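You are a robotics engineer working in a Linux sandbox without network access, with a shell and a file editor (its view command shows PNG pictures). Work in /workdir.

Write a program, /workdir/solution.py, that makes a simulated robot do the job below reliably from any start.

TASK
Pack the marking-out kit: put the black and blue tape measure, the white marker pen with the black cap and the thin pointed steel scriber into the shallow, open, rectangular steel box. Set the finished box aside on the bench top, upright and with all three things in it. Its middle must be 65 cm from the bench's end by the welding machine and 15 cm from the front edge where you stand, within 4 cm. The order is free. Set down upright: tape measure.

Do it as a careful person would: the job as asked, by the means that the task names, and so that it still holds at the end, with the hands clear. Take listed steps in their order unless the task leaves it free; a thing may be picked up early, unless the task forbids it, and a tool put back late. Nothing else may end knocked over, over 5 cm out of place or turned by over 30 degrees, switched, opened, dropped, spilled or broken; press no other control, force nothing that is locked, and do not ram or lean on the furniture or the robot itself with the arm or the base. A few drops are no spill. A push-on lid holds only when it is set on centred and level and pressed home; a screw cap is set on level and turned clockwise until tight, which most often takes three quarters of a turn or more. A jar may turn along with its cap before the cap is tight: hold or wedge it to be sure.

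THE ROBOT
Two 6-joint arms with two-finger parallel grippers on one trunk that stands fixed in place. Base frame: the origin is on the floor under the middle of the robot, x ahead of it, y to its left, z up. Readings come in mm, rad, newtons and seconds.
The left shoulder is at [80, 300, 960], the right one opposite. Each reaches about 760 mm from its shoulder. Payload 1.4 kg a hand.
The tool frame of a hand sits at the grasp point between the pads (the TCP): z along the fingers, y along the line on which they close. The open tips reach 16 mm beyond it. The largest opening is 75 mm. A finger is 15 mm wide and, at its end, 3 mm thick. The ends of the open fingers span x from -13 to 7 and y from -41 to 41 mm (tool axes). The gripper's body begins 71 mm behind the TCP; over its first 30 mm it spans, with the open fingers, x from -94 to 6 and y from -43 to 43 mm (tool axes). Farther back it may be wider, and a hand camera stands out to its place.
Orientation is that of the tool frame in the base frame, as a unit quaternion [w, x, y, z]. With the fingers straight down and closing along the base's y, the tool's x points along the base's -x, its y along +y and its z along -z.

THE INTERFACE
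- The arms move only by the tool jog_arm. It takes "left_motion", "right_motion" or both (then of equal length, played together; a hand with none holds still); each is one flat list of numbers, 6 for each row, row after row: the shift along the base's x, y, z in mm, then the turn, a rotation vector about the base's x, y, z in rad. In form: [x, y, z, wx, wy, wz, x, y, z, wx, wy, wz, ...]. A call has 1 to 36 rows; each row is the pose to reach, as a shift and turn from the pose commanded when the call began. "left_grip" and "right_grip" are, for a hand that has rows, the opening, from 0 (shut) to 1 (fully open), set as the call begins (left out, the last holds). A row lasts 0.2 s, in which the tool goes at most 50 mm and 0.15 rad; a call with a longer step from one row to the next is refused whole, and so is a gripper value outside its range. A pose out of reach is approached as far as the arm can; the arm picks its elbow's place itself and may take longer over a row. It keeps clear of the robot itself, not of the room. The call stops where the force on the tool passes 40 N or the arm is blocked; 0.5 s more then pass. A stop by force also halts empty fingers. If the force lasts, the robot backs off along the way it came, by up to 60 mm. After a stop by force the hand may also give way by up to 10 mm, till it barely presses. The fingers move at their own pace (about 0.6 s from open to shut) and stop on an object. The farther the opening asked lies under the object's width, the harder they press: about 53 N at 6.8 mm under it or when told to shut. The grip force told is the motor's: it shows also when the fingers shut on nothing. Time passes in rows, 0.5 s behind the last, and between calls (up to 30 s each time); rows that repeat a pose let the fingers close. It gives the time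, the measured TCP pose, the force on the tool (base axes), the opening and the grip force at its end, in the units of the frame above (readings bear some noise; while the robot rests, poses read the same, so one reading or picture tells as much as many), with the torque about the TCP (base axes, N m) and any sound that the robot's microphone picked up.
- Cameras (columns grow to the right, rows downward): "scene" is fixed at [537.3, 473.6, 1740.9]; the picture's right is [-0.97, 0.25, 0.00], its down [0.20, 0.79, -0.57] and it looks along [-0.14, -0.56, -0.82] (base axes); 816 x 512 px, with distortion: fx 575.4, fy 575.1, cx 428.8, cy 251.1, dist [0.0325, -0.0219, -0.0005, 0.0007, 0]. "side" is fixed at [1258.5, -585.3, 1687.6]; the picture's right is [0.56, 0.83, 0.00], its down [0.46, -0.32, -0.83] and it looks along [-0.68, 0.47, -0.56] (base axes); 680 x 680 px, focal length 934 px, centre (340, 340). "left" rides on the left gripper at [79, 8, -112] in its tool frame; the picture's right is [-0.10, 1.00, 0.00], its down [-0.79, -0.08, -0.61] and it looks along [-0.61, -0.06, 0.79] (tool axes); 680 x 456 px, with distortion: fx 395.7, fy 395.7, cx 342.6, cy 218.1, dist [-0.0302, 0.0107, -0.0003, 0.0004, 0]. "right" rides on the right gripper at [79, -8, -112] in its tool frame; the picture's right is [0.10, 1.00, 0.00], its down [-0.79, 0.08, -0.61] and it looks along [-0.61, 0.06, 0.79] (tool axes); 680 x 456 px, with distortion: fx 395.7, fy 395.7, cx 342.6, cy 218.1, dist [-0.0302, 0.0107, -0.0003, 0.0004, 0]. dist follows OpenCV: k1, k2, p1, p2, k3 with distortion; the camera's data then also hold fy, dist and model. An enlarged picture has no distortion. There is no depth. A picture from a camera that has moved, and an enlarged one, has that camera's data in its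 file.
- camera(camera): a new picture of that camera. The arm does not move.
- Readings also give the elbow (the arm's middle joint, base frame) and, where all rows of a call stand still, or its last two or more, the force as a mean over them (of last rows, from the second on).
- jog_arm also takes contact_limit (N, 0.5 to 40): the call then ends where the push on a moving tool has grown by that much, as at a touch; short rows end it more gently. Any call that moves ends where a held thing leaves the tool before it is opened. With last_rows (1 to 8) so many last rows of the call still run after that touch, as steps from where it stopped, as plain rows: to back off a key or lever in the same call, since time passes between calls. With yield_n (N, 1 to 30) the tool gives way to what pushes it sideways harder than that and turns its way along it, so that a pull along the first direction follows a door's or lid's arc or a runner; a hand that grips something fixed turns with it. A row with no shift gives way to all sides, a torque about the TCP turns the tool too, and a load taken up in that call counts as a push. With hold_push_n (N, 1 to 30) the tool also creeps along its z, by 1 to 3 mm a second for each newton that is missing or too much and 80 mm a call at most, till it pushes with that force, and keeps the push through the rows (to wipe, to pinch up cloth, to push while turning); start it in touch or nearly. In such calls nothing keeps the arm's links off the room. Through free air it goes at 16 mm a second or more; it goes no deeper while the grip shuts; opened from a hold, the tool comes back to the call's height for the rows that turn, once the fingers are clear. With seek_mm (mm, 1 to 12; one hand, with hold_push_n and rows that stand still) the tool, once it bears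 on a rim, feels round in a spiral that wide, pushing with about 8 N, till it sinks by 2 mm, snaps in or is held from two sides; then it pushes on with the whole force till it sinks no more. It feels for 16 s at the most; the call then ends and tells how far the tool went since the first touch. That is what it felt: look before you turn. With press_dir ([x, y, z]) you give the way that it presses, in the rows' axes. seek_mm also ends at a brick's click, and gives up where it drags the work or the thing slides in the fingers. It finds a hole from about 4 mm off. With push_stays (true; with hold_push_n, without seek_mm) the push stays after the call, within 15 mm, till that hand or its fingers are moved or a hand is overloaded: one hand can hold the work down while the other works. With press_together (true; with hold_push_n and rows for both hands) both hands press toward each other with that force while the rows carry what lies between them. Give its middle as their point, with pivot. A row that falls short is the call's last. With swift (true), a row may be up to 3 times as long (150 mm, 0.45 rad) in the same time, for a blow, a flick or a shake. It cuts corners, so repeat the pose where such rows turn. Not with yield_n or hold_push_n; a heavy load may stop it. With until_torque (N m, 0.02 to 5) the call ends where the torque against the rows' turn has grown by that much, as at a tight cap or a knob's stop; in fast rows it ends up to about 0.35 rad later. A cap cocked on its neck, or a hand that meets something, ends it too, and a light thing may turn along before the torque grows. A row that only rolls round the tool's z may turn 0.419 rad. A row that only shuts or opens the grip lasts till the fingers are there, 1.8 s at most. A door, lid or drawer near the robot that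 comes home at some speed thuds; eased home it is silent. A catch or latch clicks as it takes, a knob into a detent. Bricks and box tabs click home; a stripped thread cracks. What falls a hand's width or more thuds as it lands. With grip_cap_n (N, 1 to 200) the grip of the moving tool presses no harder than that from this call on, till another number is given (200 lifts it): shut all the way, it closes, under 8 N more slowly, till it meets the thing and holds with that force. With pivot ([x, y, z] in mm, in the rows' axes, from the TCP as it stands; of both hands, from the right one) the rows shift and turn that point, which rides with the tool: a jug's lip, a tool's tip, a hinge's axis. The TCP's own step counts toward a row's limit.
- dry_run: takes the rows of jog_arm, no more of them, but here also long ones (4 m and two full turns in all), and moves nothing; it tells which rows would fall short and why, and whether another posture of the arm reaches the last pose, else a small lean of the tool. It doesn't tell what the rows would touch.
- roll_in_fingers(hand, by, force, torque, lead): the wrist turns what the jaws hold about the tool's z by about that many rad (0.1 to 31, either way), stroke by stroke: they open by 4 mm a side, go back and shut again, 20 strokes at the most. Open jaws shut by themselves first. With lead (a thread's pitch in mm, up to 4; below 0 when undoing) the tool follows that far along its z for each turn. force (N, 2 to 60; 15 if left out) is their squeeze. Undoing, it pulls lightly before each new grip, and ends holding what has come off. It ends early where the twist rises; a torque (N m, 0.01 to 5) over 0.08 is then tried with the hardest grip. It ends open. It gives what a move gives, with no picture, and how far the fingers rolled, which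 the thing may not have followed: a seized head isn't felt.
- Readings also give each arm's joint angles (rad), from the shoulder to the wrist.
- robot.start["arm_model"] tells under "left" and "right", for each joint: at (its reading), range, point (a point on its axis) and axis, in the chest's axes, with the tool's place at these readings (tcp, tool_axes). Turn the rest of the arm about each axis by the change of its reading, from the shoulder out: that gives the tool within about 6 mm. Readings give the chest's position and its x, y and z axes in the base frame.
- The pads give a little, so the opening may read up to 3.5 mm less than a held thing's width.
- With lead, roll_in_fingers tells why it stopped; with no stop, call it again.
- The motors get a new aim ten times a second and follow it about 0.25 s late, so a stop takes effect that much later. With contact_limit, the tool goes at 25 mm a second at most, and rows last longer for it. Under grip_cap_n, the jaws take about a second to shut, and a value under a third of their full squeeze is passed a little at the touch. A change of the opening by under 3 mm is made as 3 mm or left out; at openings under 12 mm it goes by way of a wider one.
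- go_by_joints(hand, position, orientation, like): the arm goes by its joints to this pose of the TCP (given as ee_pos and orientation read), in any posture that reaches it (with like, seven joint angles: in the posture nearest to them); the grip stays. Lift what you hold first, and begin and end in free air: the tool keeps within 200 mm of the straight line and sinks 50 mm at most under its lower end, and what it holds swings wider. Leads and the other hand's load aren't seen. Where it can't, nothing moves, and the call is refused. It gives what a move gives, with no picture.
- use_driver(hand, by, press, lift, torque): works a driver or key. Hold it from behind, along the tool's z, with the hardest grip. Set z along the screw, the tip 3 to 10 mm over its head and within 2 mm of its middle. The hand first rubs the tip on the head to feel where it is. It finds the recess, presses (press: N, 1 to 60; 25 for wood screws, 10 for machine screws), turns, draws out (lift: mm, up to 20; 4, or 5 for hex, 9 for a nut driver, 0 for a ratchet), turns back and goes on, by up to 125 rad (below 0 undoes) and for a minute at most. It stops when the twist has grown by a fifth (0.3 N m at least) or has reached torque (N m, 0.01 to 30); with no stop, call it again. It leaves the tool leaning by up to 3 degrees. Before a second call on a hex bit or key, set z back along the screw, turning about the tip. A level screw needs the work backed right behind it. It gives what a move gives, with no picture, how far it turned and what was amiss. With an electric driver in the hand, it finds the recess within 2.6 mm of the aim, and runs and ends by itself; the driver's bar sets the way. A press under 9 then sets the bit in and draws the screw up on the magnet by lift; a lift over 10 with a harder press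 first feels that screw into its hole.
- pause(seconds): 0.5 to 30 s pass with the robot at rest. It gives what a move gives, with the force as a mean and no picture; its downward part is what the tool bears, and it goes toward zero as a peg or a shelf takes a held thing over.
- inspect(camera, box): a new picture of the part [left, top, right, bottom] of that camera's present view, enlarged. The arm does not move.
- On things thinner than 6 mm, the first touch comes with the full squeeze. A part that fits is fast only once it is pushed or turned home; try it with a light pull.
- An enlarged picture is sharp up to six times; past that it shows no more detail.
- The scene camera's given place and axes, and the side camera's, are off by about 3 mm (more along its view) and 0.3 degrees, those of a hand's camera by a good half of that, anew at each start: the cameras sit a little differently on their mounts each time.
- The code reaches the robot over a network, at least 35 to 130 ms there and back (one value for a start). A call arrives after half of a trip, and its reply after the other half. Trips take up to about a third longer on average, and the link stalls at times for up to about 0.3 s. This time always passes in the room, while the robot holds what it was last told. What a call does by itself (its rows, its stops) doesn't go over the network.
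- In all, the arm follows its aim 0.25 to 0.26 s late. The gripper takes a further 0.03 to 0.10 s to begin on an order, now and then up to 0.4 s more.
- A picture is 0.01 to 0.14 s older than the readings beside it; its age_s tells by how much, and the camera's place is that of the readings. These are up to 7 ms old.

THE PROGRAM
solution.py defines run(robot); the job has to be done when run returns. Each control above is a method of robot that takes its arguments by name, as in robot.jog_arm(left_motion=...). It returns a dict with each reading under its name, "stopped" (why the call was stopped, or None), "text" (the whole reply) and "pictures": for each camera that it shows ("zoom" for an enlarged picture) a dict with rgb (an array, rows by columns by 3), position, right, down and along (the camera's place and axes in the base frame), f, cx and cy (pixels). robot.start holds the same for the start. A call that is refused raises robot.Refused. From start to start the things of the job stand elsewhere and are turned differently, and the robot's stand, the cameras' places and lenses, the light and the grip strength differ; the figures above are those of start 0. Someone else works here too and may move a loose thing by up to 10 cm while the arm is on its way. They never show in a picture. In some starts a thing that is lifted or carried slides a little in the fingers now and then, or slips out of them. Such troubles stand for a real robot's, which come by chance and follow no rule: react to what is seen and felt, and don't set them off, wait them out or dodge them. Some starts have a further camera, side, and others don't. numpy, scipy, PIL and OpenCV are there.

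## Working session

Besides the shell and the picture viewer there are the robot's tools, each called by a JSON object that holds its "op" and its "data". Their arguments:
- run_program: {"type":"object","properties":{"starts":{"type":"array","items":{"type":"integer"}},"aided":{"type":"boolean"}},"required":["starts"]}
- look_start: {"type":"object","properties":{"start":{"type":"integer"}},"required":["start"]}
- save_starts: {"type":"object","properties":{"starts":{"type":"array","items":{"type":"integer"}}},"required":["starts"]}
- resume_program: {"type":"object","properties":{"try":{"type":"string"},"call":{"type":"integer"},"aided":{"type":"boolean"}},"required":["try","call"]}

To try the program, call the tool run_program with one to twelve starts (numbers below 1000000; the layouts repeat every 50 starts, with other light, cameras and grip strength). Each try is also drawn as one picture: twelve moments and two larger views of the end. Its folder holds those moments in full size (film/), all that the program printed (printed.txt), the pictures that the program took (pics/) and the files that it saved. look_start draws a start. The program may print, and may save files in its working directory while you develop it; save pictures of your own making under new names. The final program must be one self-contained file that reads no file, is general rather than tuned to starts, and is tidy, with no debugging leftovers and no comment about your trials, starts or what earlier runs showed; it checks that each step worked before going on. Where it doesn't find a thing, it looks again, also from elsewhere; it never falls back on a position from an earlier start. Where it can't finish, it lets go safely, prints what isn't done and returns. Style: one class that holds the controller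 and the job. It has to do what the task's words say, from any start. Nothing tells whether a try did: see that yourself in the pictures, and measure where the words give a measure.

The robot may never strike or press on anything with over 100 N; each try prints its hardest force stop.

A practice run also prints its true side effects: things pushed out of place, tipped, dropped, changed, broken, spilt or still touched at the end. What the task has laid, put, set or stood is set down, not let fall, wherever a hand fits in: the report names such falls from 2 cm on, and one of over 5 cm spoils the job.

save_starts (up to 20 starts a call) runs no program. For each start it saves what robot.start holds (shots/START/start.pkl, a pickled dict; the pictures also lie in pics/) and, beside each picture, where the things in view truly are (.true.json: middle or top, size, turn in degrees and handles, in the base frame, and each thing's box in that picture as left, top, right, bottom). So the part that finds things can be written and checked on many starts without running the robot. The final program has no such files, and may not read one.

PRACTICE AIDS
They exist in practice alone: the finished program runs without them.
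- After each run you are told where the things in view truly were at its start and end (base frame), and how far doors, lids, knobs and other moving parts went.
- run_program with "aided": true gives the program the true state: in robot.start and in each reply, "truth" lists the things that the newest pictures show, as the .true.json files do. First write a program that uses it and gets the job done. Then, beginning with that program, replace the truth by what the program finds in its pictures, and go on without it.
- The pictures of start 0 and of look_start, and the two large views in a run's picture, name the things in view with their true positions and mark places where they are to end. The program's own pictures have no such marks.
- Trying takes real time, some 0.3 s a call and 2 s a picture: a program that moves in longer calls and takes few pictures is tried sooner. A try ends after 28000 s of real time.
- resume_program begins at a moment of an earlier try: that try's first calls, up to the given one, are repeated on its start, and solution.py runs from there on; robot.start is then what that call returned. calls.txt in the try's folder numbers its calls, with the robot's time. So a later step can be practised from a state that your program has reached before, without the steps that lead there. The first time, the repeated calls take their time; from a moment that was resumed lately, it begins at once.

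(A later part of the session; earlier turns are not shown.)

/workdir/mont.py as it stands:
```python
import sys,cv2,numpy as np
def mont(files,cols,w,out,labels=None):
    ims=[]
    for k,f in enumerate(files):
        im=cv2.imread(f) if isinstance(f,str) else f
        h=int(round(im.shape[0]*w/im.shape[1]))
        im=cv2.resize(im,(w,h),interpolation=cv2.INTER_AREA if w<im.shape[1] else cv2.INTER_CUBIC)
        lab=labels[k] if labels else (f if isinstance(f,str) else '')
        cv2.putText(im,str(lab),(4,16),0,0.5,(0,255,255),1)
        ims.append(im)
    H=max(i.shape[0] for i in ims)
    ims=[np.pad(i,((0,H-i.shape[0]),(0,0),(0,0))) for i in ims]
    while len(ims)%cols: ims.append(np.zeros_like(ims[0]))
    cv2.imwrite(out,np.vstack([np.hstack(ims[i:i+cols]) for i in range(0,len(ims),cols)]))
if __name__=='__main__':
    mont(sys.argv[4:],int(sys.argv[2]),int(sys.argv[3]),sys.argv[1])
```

View /workdir/v/a.png

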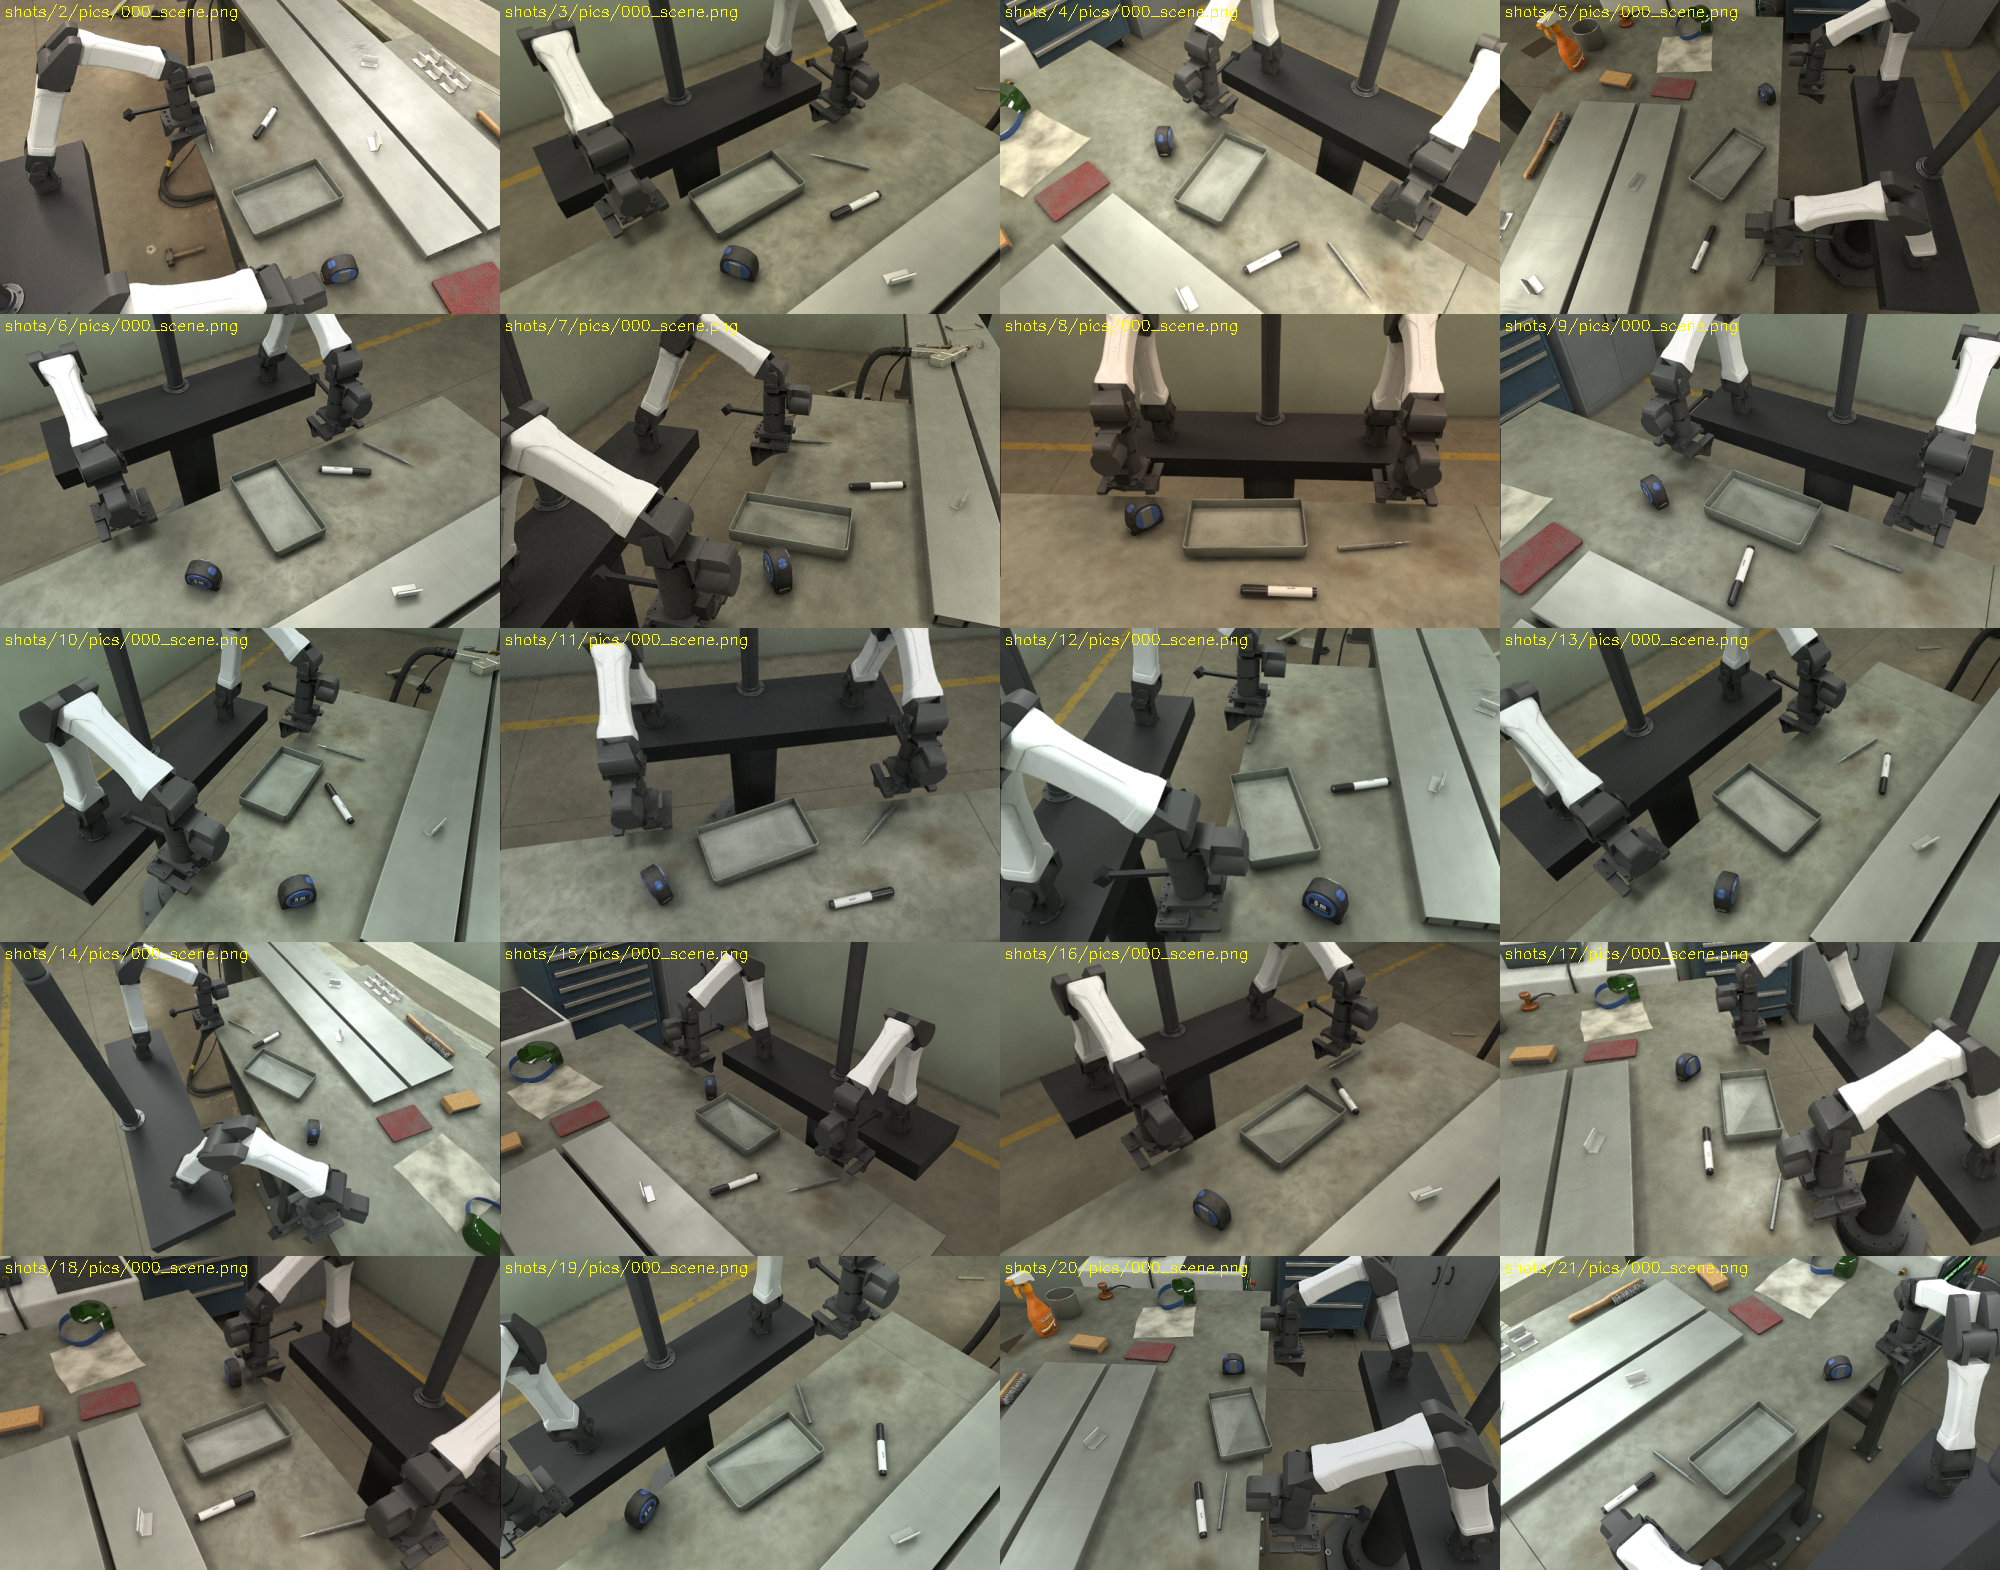

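View /workdir/v/b.png

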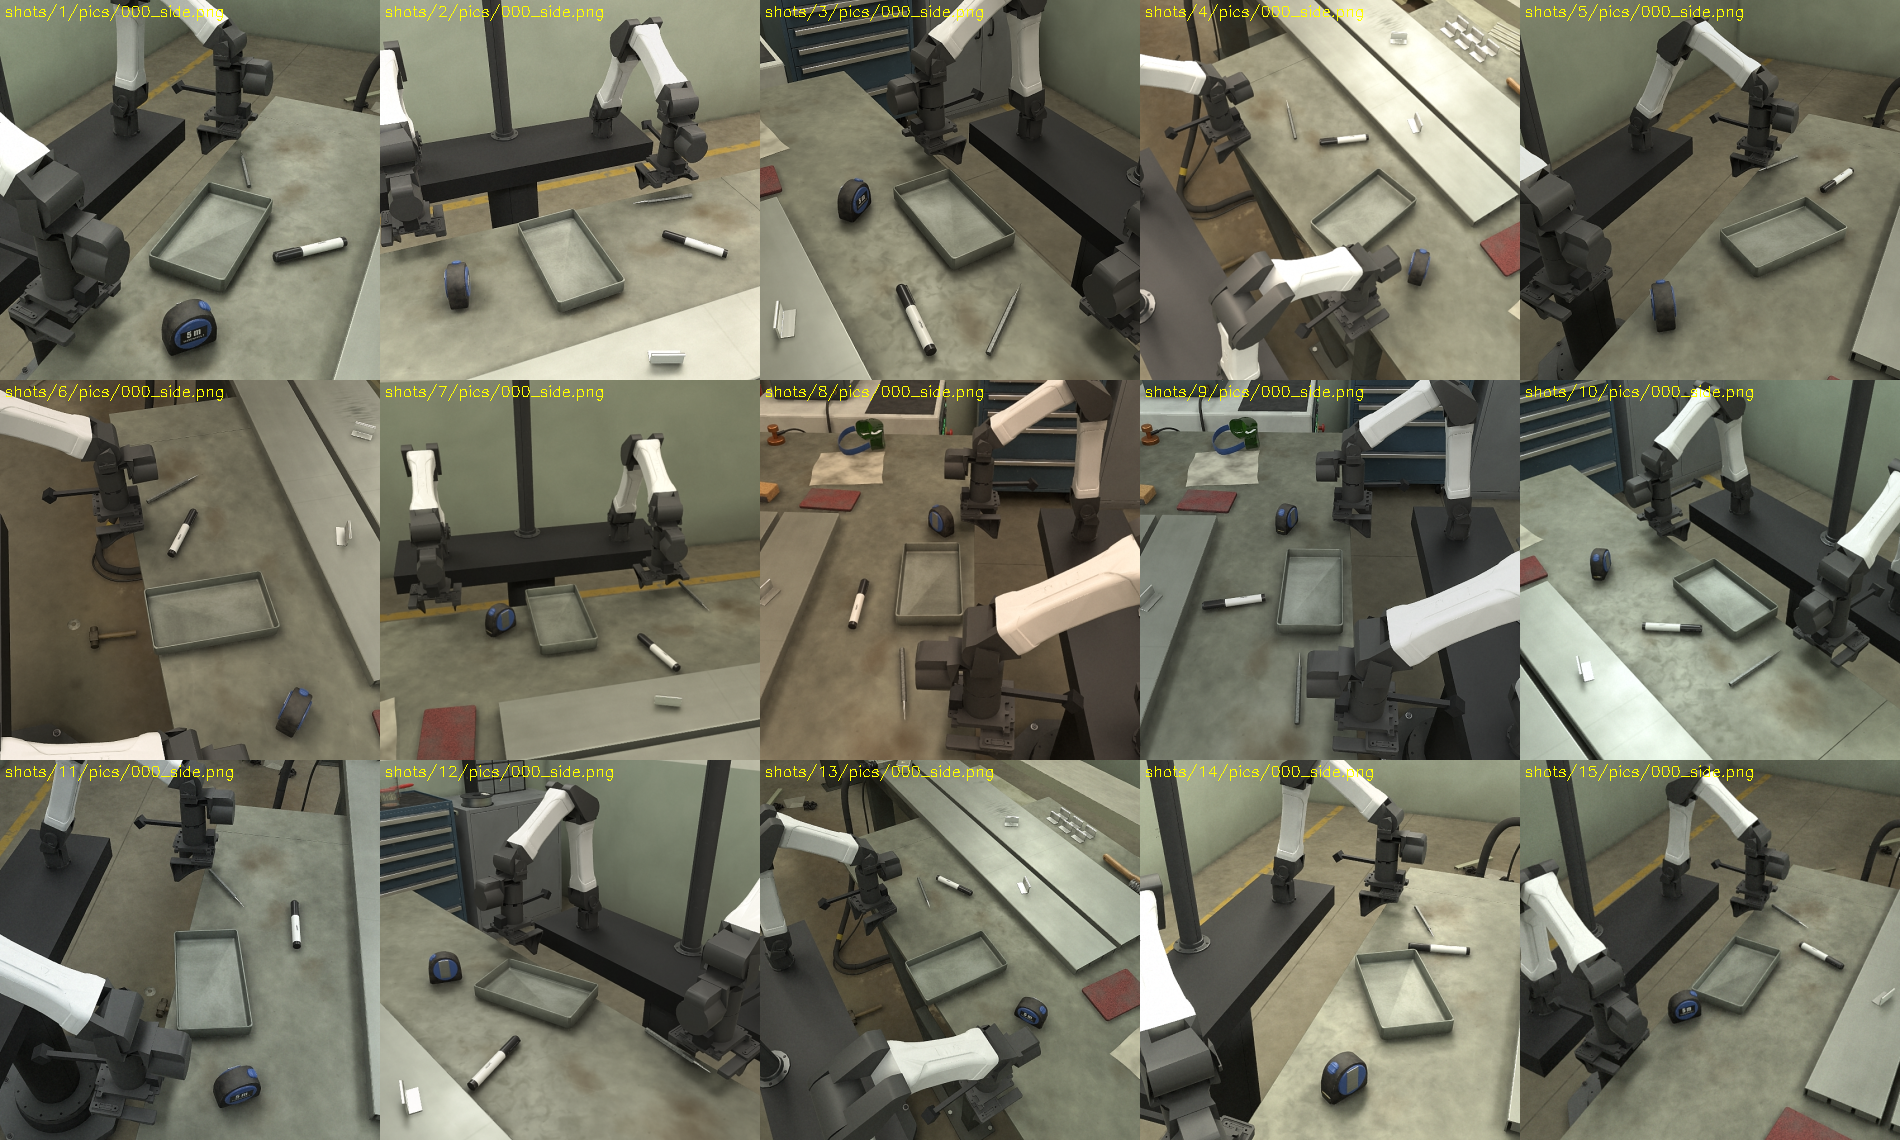

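```bash
cd /workdir; python3 -c "
import pickle
for i in list(range(0,60,4))+[19,37,25]:
    s=pickle.load(open(f'shots/{i}/start.pkl','rb'))
    p=s['pictures']['left']
    print(i,s['left_ee_pos'],s['right_ee_pos'],s['left_orientation'],p['f'],p['cx'],p['cy'],p['rgb'].shape, s['pictures']['side']['f'])
"
cat > solution.py <<'E'
import numpy as np, pickle
def run(robot):
    log=[]
    def show(tag,r):
        print('==',tag, r['stopped'], list(r['pictures'].keys()) if 'pictures' in r else None)
        print(r['text'])
        log.append((tag,r))
    rows=[]
    for k in range(1,7): rows+=[0,0,k*35,0,0,0]
    r=robot.jog_arm(left_motion=rows,right_motion=rows); show('up',r)
    print(r.keys())
    r=robot.camera(camera='scene'); show('scene',r)
    r=robot.camera(camera='left'); show('left',r)
    r=robot.camera(camera='right'); show('right',r)
    r=robot.camera(camera='side'); show('side',r)
    r=robot.inspect(camera='side',box=[380,100,600,320]); show('zoom',r)
    print({k:v for k,v in r['pictures']['zoom'].items() if k!='rgb'}, r['pictures']['zoom']['rgb'].shape)
    r=robot.dry_run(left_motion=[300,-100,-150,0,0,0, 300,-100,-150,0,-0.7,0]); show('dry',r); print(r.keys())
    r=robot.pause(seconds=0.5); show('pause',r)
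    pickle.dump(log,open('log.pkl','wb'))
E
```

```text
0 [307.2, 298.1, 885.1] [305.9, -300.7, 884.5] [0.003, 0.004, 1.0, -0.003] 395.7 342.6 218.1 (456, 680, 3) 934.1
4 [305.0, 299.9, 884.9] [306.4, -300.2, 884.3] [-0.002, 0.004, 1.0, 0.004] 395.7 342.6 218.1 (456, 680, 3) 934.1
8 [306.7, 301.5, 884.5] [305.7, -299.8, 884.3] [0.003, 0.001, 1.0, 0.003] 395.7 342.6 218.1 (456, 680, 3) 769.7
12 [306.6, 299.7, 884.8] [302.5, -300.0, 884.4] [0.002, 0.005, 1.0, 0.004] 395.7 342.6 218.1 (456, 680, 3) 798.3
16 [397.5, 297.2, 885.5] [397.6, -301.2, 884.4] [0.001, 0.005, 1.0, -0.003] 395.7 342.6 218.1 (456, 680, 3) 661.6
20 [397.7, 299.4, 885.1] [397.5, -297.7, 884.3] [0.002, 0.002, 1.0, -0.004] 395.7 342.6 218.1 (456, 680, 3) 714.5
24 [306.4, 297.9, 885.4] [302.6, -302.6, 884.3] [0.002, 0.004, 1.0, -0.003] 395.7 342.6 218.1 (456, 680, 3) 840.3
28 [305.3, 300.1, 885.3] [306.8, -300.3, 884.5] [0.0, 0.004, 1.0, 0.003] 395.7 342.6 218.1 (456, 680, 3) 934.1
32 [397.9, 302.9, 887.2] [327.1, -536.2, 887.9] [0.003, 0.0, 1.0, 0.003] 395.7 342.6 218.1 (456, 680, 3) 786.1
36 [302.7, 302.4, 887.4] [292.8, -376.1, 884.2] [-0.006, 0.0, 1.0, 0.004] 395.7 342.6 218.1 (456, 680, 3) 934.1
40 [307.0, 300.5, 886.0] [303.0, -300.3, 884.7] [0.004, -0.001, 1.0, -0.004] 395.7 342.6 218.1 (456, 680, 3) 868.5
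44 [307.1, 302.5, 886.2] [283.3, -572.9, 887.3] [0.004, -0.001, 1.0, 0.003] 395.7 342.6 218.1 (456, 680, 3) 878.1
48 [305.8, 298.0, 885.0] [307.0, -299.8, 884.7] [0.001, 0.004, 1.0, -0.004] 395.7 342.6 218.1 (456, 680, 3) 893.6
52 [398.0, 302.7, 885.2] [397.4, -300.2, 884.5] [0.003, 0.001, 1.0, 0.004] 395.7 342.6 218.1 (456, 680, 3) 934.1
56 [394.5, 299.6, 890.3] [397.9, -297.4, 884.2] [-0.004, 0.002, 1.0, -0.004] 395.7 342.6 218.1 (456, 680, 3) 904.9
19 [305.7, 300.6, 1033.1] [238.2, -464.1, 1034.9] [0.001, 0.005, 1.0, 0.005] 395.7 342.6 218.1 (456, 680, 3) 708.1
37 [310.0, 302.6, 1033.0] [238.4, -464.5, 1034.6] [0.01, -0.001, 1.0, 0.004] 395.7 342.6 218.1 (456, 680, 3) 934.1
25 [392.7, 298.1, 890.4] [396.4, -302.7, 884.7] [-0.01, 0.005, 1.0, -0.003] 395.7 342.6 218.1 (456, 680, 3) 733.9
```

{"op": "run_program", "data": {"starts": [0], "aided": true}}

```text
start 0: the program ran to its end; ended at 3 s after 8 calls; force stops 0; side effects: none; picture: runs/005_start0/film.png
truly, at the start (base frame, mm): tape measure middle [478.0, -298.0, 933.0], turned -2.0 degrees; steel tray top [510.0, -60.0, 903.0], turned 4.0 degrees; scriber middle [468.0, 172.0, 905.0], turned -93.0 degrees; steel tray middle [510.0, -60.0, 915.0], turned 4.0 degrees; marker pen middle [552.0, 187.0, 909.0], turned 52.0 degrees; front strip on the welding bench top [500.0, -120.0, 900.0], turned -90.0 degrees
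truly, at the end (base frame, mm): tape measure middle [478.0, -298.0, 933.0], turned -2.0 degrees; steel tray top [510.0, -60.0, 903.0], turned 4.0 degrees; scriber middle [468.0, 172.0, 905.0], turned -93.0 degrees; steel tray middle [510.0, -60.0, 915.0], turned 4.0 degrees; marker pen middle [552.0, 187.0, 909.0], turned 52.0 degrees; front strip on the welding bench top [500.0, -120.0, 900.0], turned -90.0 degrees
3.1]
right hand out of reach, approached as far as the arm can: row 5 (row 5: joint 4 at its end (1 is at the shoulder); short by 23.0 mm and 0.0 rad)
left joints allow a turn about the tool's z of: [2.094, -2.094]
right joints allow a turn about the tool's z of: [2.094, -2.094]
chest position: [-0.1, 0.2, 960.1]
chest axes: [[1.0, 0.0, 0.0], [0.0, 1.0, 0.0], [0.0, 0.0, 1.0]]
dict_keys(['stopped', 'text', 't', 'left_ee_pos', 'left_orientation', 'left_ft_force', 'left_wrist_torque', 'left_opening', 'left_gripper_force', 'left_joint angles', 'left_elbow', 'left hand out of reach, approached as far as the arm can', 'right_ee_pos', 'right_orientation', 'right_ft_force', 'right_wrist_torque', 'right_opening', 'right_gripper_force', 'right_joint angles', 'right_elbow', 'right hand out of reach, approached as far as the arm can', "left joints allow a turn about the tool's z of", "right joints allow a turn about the tool's z of", 'chest position', 'chest axes', 'truth', 'pictures'])
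== scene None ['scene']
taken
== left None ['left']
taken
== right None ['right']
taken
== side None ['side']
taken
== zoom None ['zoom']
3.09 times; it has an f, cx and cy of its own
{'position': array([1258.5, -585.3, 1687.6]), 'right': array([0.5648, 0.8252, 0.    ]), 'down': array([ 0.4612, -0.3157, -0.8292]), 'along': array([-0.6843,  0.4684, -0.5589]), 'f': 2887.3, 'cx': -123.6, 'cy': 741.8, 'age_s': 0.053} (680, 680, 3)
== dry None []
left hand would fall short: row 1, 2 (row 1: joint 4 at its end (1 is at the shoulder); short by 138.0 mm and 0.0 rad; another posture of the arm reaches the last pose)
dict_keys(['stopped', 'text', 'left hand would fall short', 'truth', 'pictures'])
== pause None []
t: 3.1
left_ee_pos: [306.8, 299.8, 1035.6]
left_orientation: [0.009, 0.005, 1.0, -0.003]
left_ft_force: [-1.3, -0.3, -2.2]
left_mean force: [-2.75, -0.16, -1.93]
left_wrist_torque: [0.01, -0.03, 0.02]
left_opening: 75.0
left_gripper_force: 0.0
left_joint angles: [-0.002, 0.075, 0.0, 1.522, 1.525, 1.566, -0.01]
left_elbow: [100.0, 299.9, 1223.0]
right_ee_pos: [305.4, -298.9, 1033.4]
right_orientation: [0.002, -0.004, 1.0, -0.004]
right_ft_force: [-4.0, -0.2, -2.4]
right_mean force: [-3.42, -0.49, -2.39]
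right_wrist_torque: [-0.02, -0.04, 0.01]
right_opening: 75.0
right_gripper_force: 0.1
right_joint angles: [0.009, 0.082, 0.0, 1.527, 1.531, 1.578, 0.0]
right_elbow: [101.0, -300.0, 1223.1]
chest position: [-0.1, 0.2, 960.1]
chest axes: [[1.0, 0.0, 0.0], [0.0, 1.0, 0.0], [0.0, 0.0, 1.0]]
```

```bash
cd /workdir; ls runs/005_start0 runs/005_start0/pics runs/005_start0/film; head -30 runs/005_start0/printed.txt; cat runs/005_start0/calls.txt; python3 mont.py v/a.png 2 800 runs/005_start0/pics/*left.png runs/005_start0/pics/*right.png runs/005_start0/pics/*zoom*.png
```

```text
runs/005_start0:
calls.txt
film
film.png
log.pkl
pics
printed.txt
solution.py

runs/005_start0/film:
00_0s.png
01_0s.png
02_0s.png
03_2s.png
04_2s.png
05_2s.png
06_2s.png
07_2s.png
08_2s.png
09_3s.png
10_3s.png
11_3s.png

runs/005_start0/pics:
000_left.json
000_left.png
000_right.json
000_right.png
000_scene.json
000_scene.png
000_side.json
000_side.png
002_scene.json
002_scene.png
003_left.json
003_left.png
004_right.json
004_right.png
005_side.json
005_side.png
006_zoom.json
006_zoom.png
== up None []
t: 1.6
left_ee_pos: [306.7, 299.6, 1035.6]
left_orientation: [0.009, 0.005, 1.0, -0.003]
left_ft_force: [-0.2, -0.3, 0.0]
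left_wrist_torque: [0.0, -0.04, -0.01]
left_opening: 75.0
left_gripper_force: 0.1
left_joint angles: [0.0, 0.075, 0.0, 1.522, 1.525, 1.566, -0.01]
left_elbow: [100.0, 299.9, 1223.0]
left hand out of reach, approached as far as the arm can: row 5 (row 5: joint 4 at its end (1 is at the shoulder); short by 26.0 mm and 0.0 rad)
right_ee_pos: [305.3, -298.9, 1033.4]
right_orientation: [0.001, -0.004, 1.0, -0.004]
right_ft_force: [-4.3, -0.7, -2.9]
right_wrist_torque: [0.01, -0.03, 0.01]
right_opening: 75.0
right_gripper_force: 0.0
right_joint angles: [0.009, 0.082, 0.0, 1.527, 1.531, 1.578, 0.0]
right_elbow: [101.0, -300.0, 1223.1]
right hand out of reach, approached as far as the arm can: row 5 (row 5: joint 4 at its end (1 is at the shoulder); short by 23.0 mm and 0.0 rad)
left joints allow a turn about the tool's z of: [2.094, -2.094]
right joints allow a turn about the tool's z of: [2.094, -2.094]
chest position: [-0.1, 0.2, 960.1]
chest axes: [[1.0, 0.0, 0.0], [0.0, 1.0, 0.0], [0.0, 0.0, 1.0]]
dict_keys(['stopped', 'text', 't', 'left_ee_pos', 'left_orientation', 'left_ft_force', 'left_wrist_torque', 'left_opening', 'left_gripper_force', 'left_joint angles', 'left_elbow', 'left hand out of reach, approached as far as the arm can', 'right_ee_pos', 'right_orientation', 'right_ft_force', 'right_wrist_torque', 'right_opening', 'right_gripper_force', 'right_joint angles', 'right_elbow', 'right hand out of reach, approached as far as the arm can', "left joints allow a turn about the tool's z of", "right joints allow a turn about the tool's z of", 'chest position', 'chest axes', 'truth', 'pictures'])
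== scene None ['scene']
taken
== left None ['left']
taken
== right None ['right']
1 1.6 s jog_arm
2 1.6 s camera
3 1.7 s camera
4 1.8 s camera
5 1.9 s camera
6 2.0 s inspect
7 2.0 s dry_run
8 3.1 s pause
```

View /workdir/v/a.png

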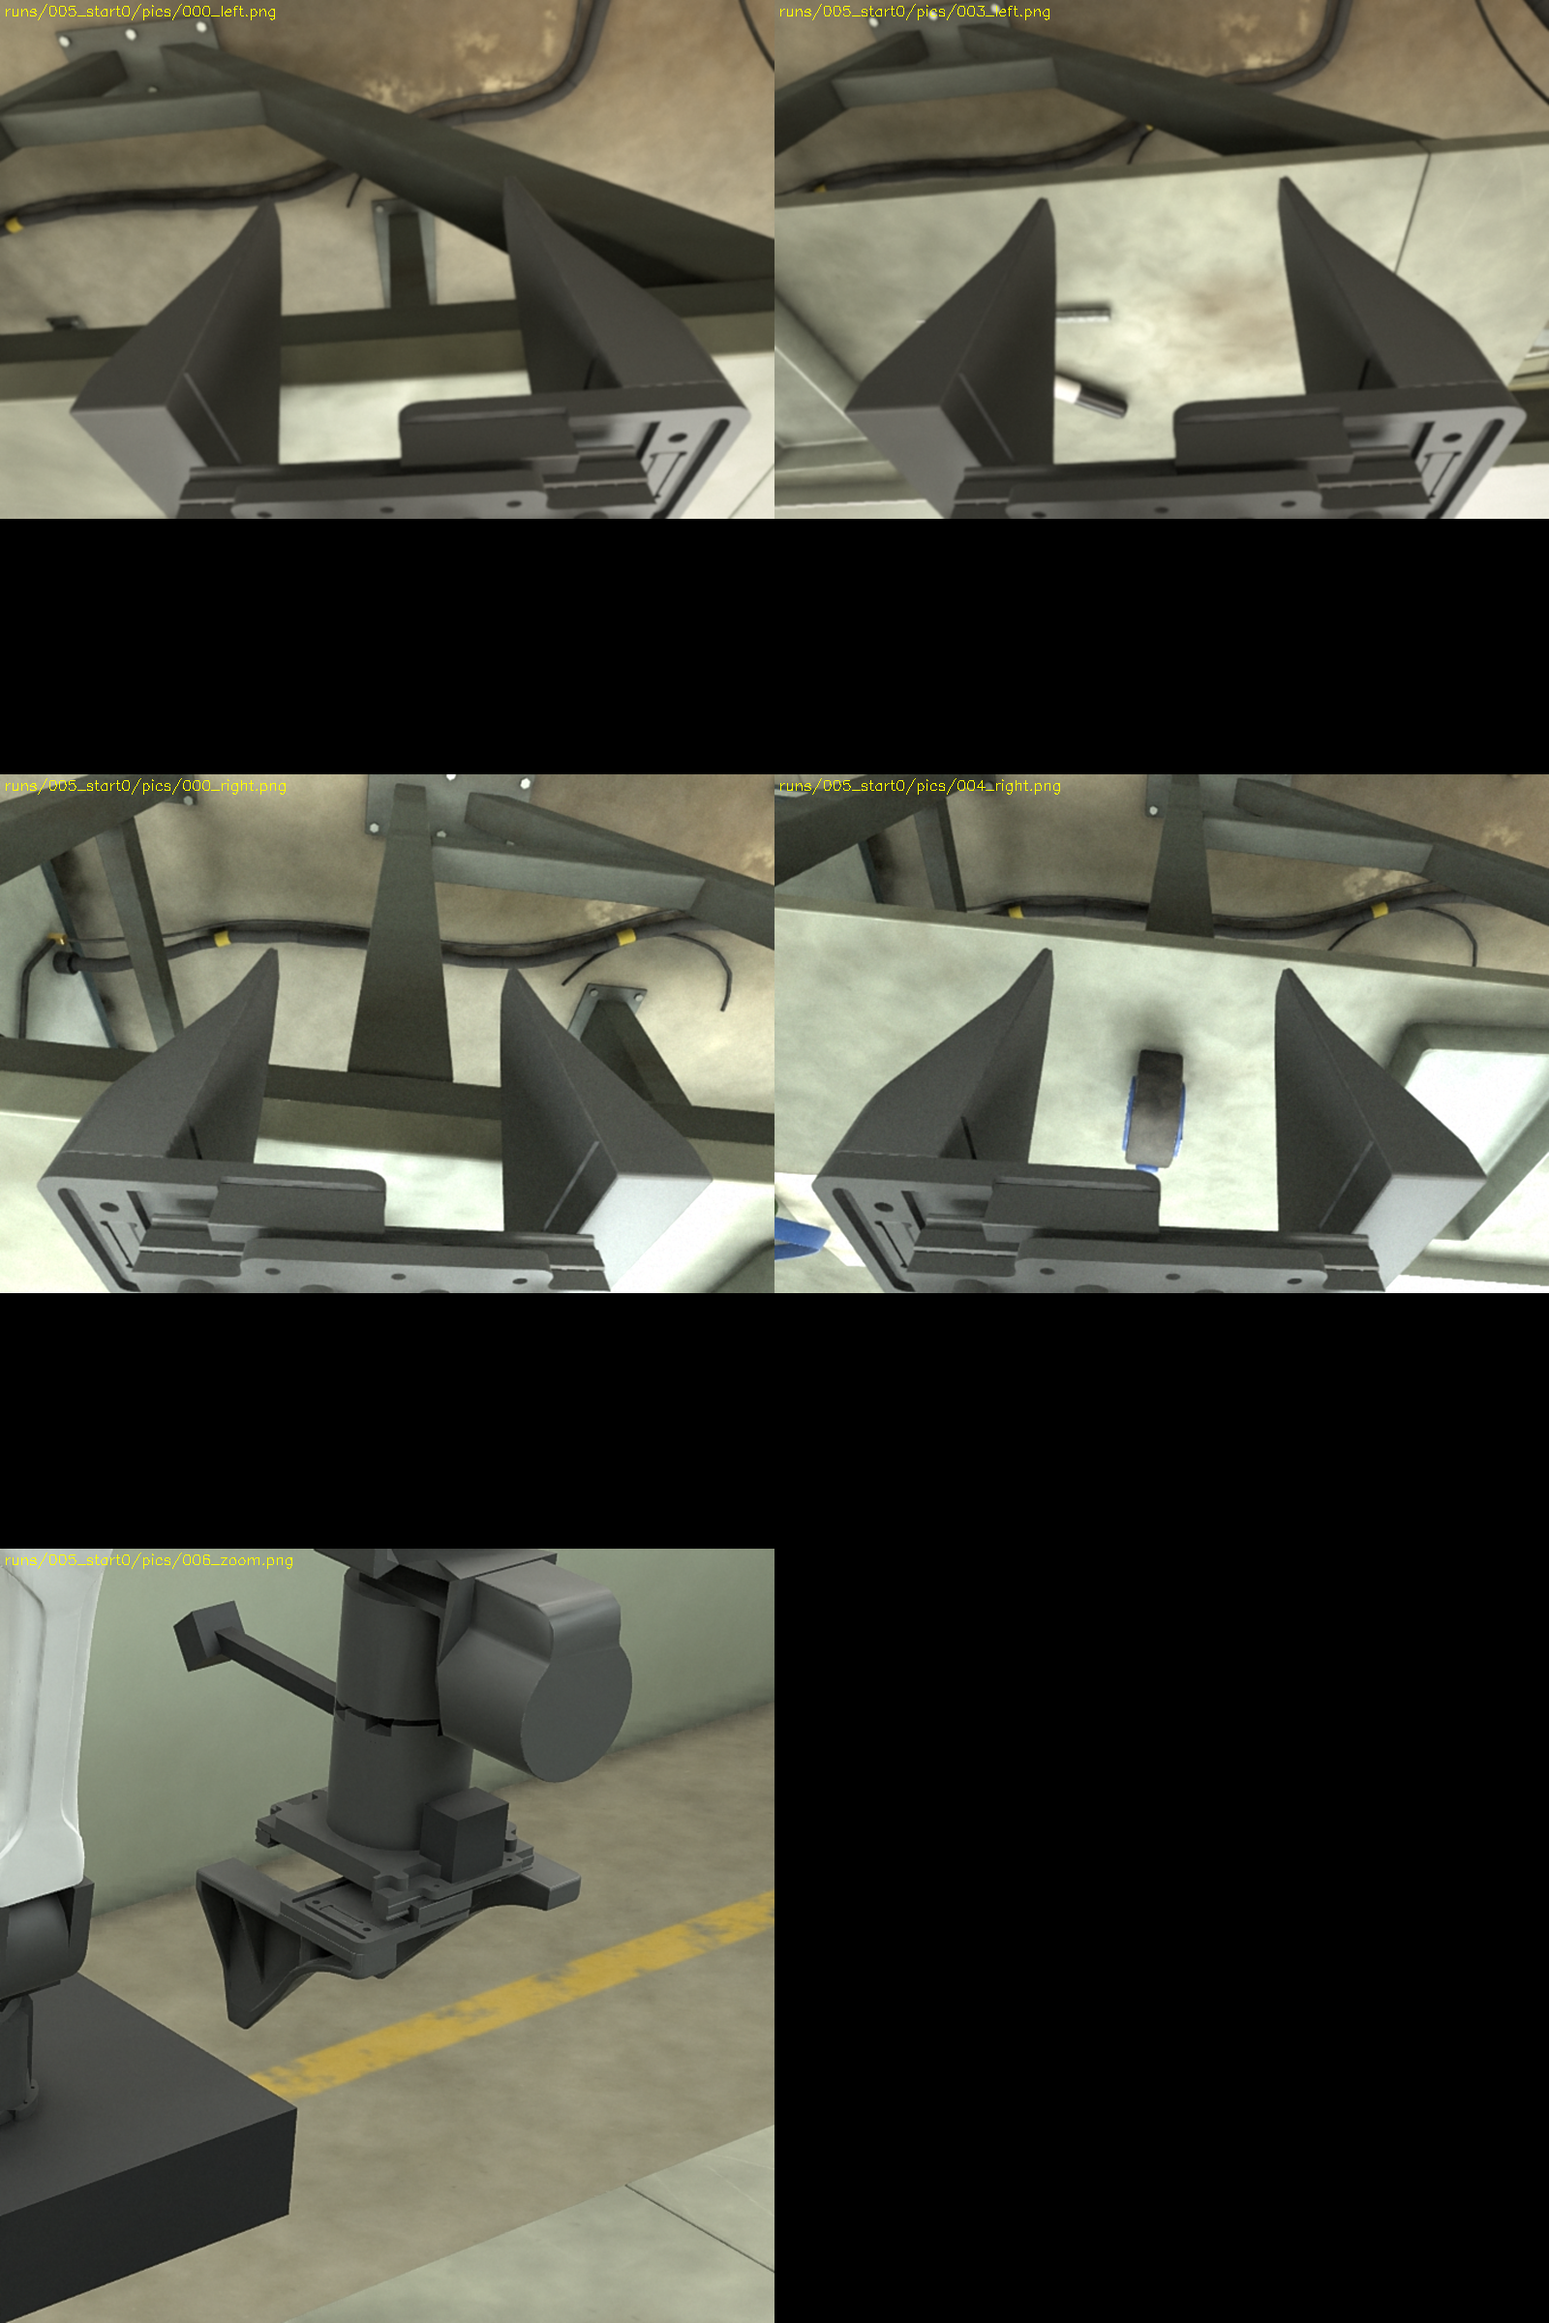

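```bash
cd /workdir; cat > solution.py <<'E'
import numpy as np, pickle
def run(robot):
    r=robot.camera(camera='side')
    for cam in ['side','scene']:
        r=robot.camera(camera=cam)
        for t in r['truth']:
            if 'box' in t:
                l,tp,rr,b=t['box']; cx,cy=(l+rr)/2,(tp+b)/2; h=max(rr-l,b-tp)/2+12
                z=robot.inspect(camera=cam,box=[int(cx-h),int(cy-h),int(cx+h),int(cy+h)])
                print(cam,t['name'],z['text'],z['pictures']['zoom']['rgb'].shape)
    print(r['truth'])
E
```

```text
(no output)
```

{"op": "run_program", "data": {"starts": [3], "aided": true}}

```text
start 3: the program ran to its end; ended at 0 s after 3 calls; force stops 0; side effects: none; picture: runs/006_start3/film.png
truly, at the start (base frame, mm): tape measure middle [593.0, -185.0, 933.0], turned -145.0 degrees; steel tray top [445.0, -64.0, 903.0], turned 90.0 degrees; scriber middle [493.0, 182.0, 905.0], turned -146.0 degrees; steel tray middle [445.0, -64.0, 915.0], turned 90.0 degrees; marker pen middle [616.0, 114.0, 909.0], turned -97.0 degrees; front strip on the welding bench top [500.0, -120.0, 900.0], turned -90.0 degrees
truly, at the end (base frame, mm): tape measure middle [593.0, -185.0, 933.0], turned -145.0 degrees; steel tray top [445.0, -64.0, 903.0], turned 90.0 degrees; scriber middle [493.0, 182.0, 905.0], turned -146.0 degrees; steel tray middle [445.0, -64.0, 915.0], turned 90.0 degrees; marker pen middle [616.0, 114.0, 909.0], turned -97.0 degrees; front strip on the welding bench top [500.0, -120.0, 900.0], turned -90.0 degrees
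[{'name': 'tape measure', 'centre': [593.0, -185.0, 933.0], 'size': [72.0, 32.0, 67.0], 'yaw': -145.0, 'tilt': 1, 'foot_top_z': [900.0, 967.0]}, {'name': 'steel tray', 'top': [445.0, -64.0, 903.0], 'size': [220.0, 120.0], 'yaw': 90.0}, {'name': 'scriber', 'centre': [493.0, 182.0, 905.0], 'size': [150.0, 9.0, 10.0], 'yaw': -146.0, 'tilt': 0, 'foot_top_z': [900.0, 910.0]}, {'name': 'steel tray', 'centre': [445.0, -64.0, 915.0], 'size': [240.0, 135.0, 30.0], 'yaw': 90.0, 'tilt': 0, 'foot_top_z': [900.0, 930.0]}, {'name': 'marker pen', 'centre': [616.0, 114.0, 909.0], 'size': [135.0, 20.0, 18.0], 'yaw': -97.0, 'tilt': 0, 'foot_top_z': [900.0, 918.0]}, {'name': 'front strip on the welding bench', 'top': [500.0, -120.0, 900.0], 'size': [1400.0, 250.0], 'yaw': -90.0}]
```

```bash
cd /workdir; d=$(ls -d runs/*start3 | tail -1); python3 mont.py v/a.png 4 450 $d/pics/*zoom*.png; head -8 $d/printed.txt
```

```text
[{'name': 'tape measure', 'centre': [593.0, -185.0, 933.0], 'size': [72.0, 32.0, 67.0], 'yaw': -145.0, 'tilt': 1, 'foot_top_z': [900.0, 967.0]}, {'name': 'steel tray', 'top': [445.0, -64.0, 903.0], 'size': [220.0, 120.0], 'yaw': 90.0}, {'name': 'scriber', 'centre': [493.0, 182.0, 905.0], 'size': [150.0, 9.0, 10.0], 'yaw': -146.0, 'tilt': 0, 'foot_top_z': [900.0, 910.0]}, {'name': 'steel tray', 'centre': [445.0, -64.0, 915.0], 'size': [240.0, 135.0, 30.0], 'yaw': 90.0, 'tilt': 0, 'foot_top_z': [900.0, 930.0]}, {'name': 'marker pen', 'centre': [616.0, 114.0, 909.0], 'size': [135.0, 20.0, 18.0], 'yaw': -97.0, 'tilt': 0, 'foot_top_z': [900.0, 918.0]}, {'name': 'front strip on the welding bench', 'top': [500.0, -120.0, 900.0], 'size': [1400.0, 250.0], 'yaw': -90.0}][ WARN:0@0.008] global loadsave.cpp:275 findDecoder imread_('runs/006_start3/pics/*zoom*.png'): can't open/read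 file: check file path/integrity
Traceback (most recent call last):
  File "/workdir/mont.py", line 16, in <module>
    mont(sys.argv[4:],int(sys.argv[2]),int(sys.argv[3]),sys.argv[1])
    ~~~~^^^^^^^^^^^^^^^^^^^^^^^^^^^^^^^^^^^^^^^^^^^^^^^^^^^^^^^^^^^^
  File "/workdir/mont.py", line 6, in mont
    h=int(round(im.shape[0]*w/im.shape[1]))
                ^^^^^^^^
AttributeError: 'NoneType' object has no attribute 'shape'
```

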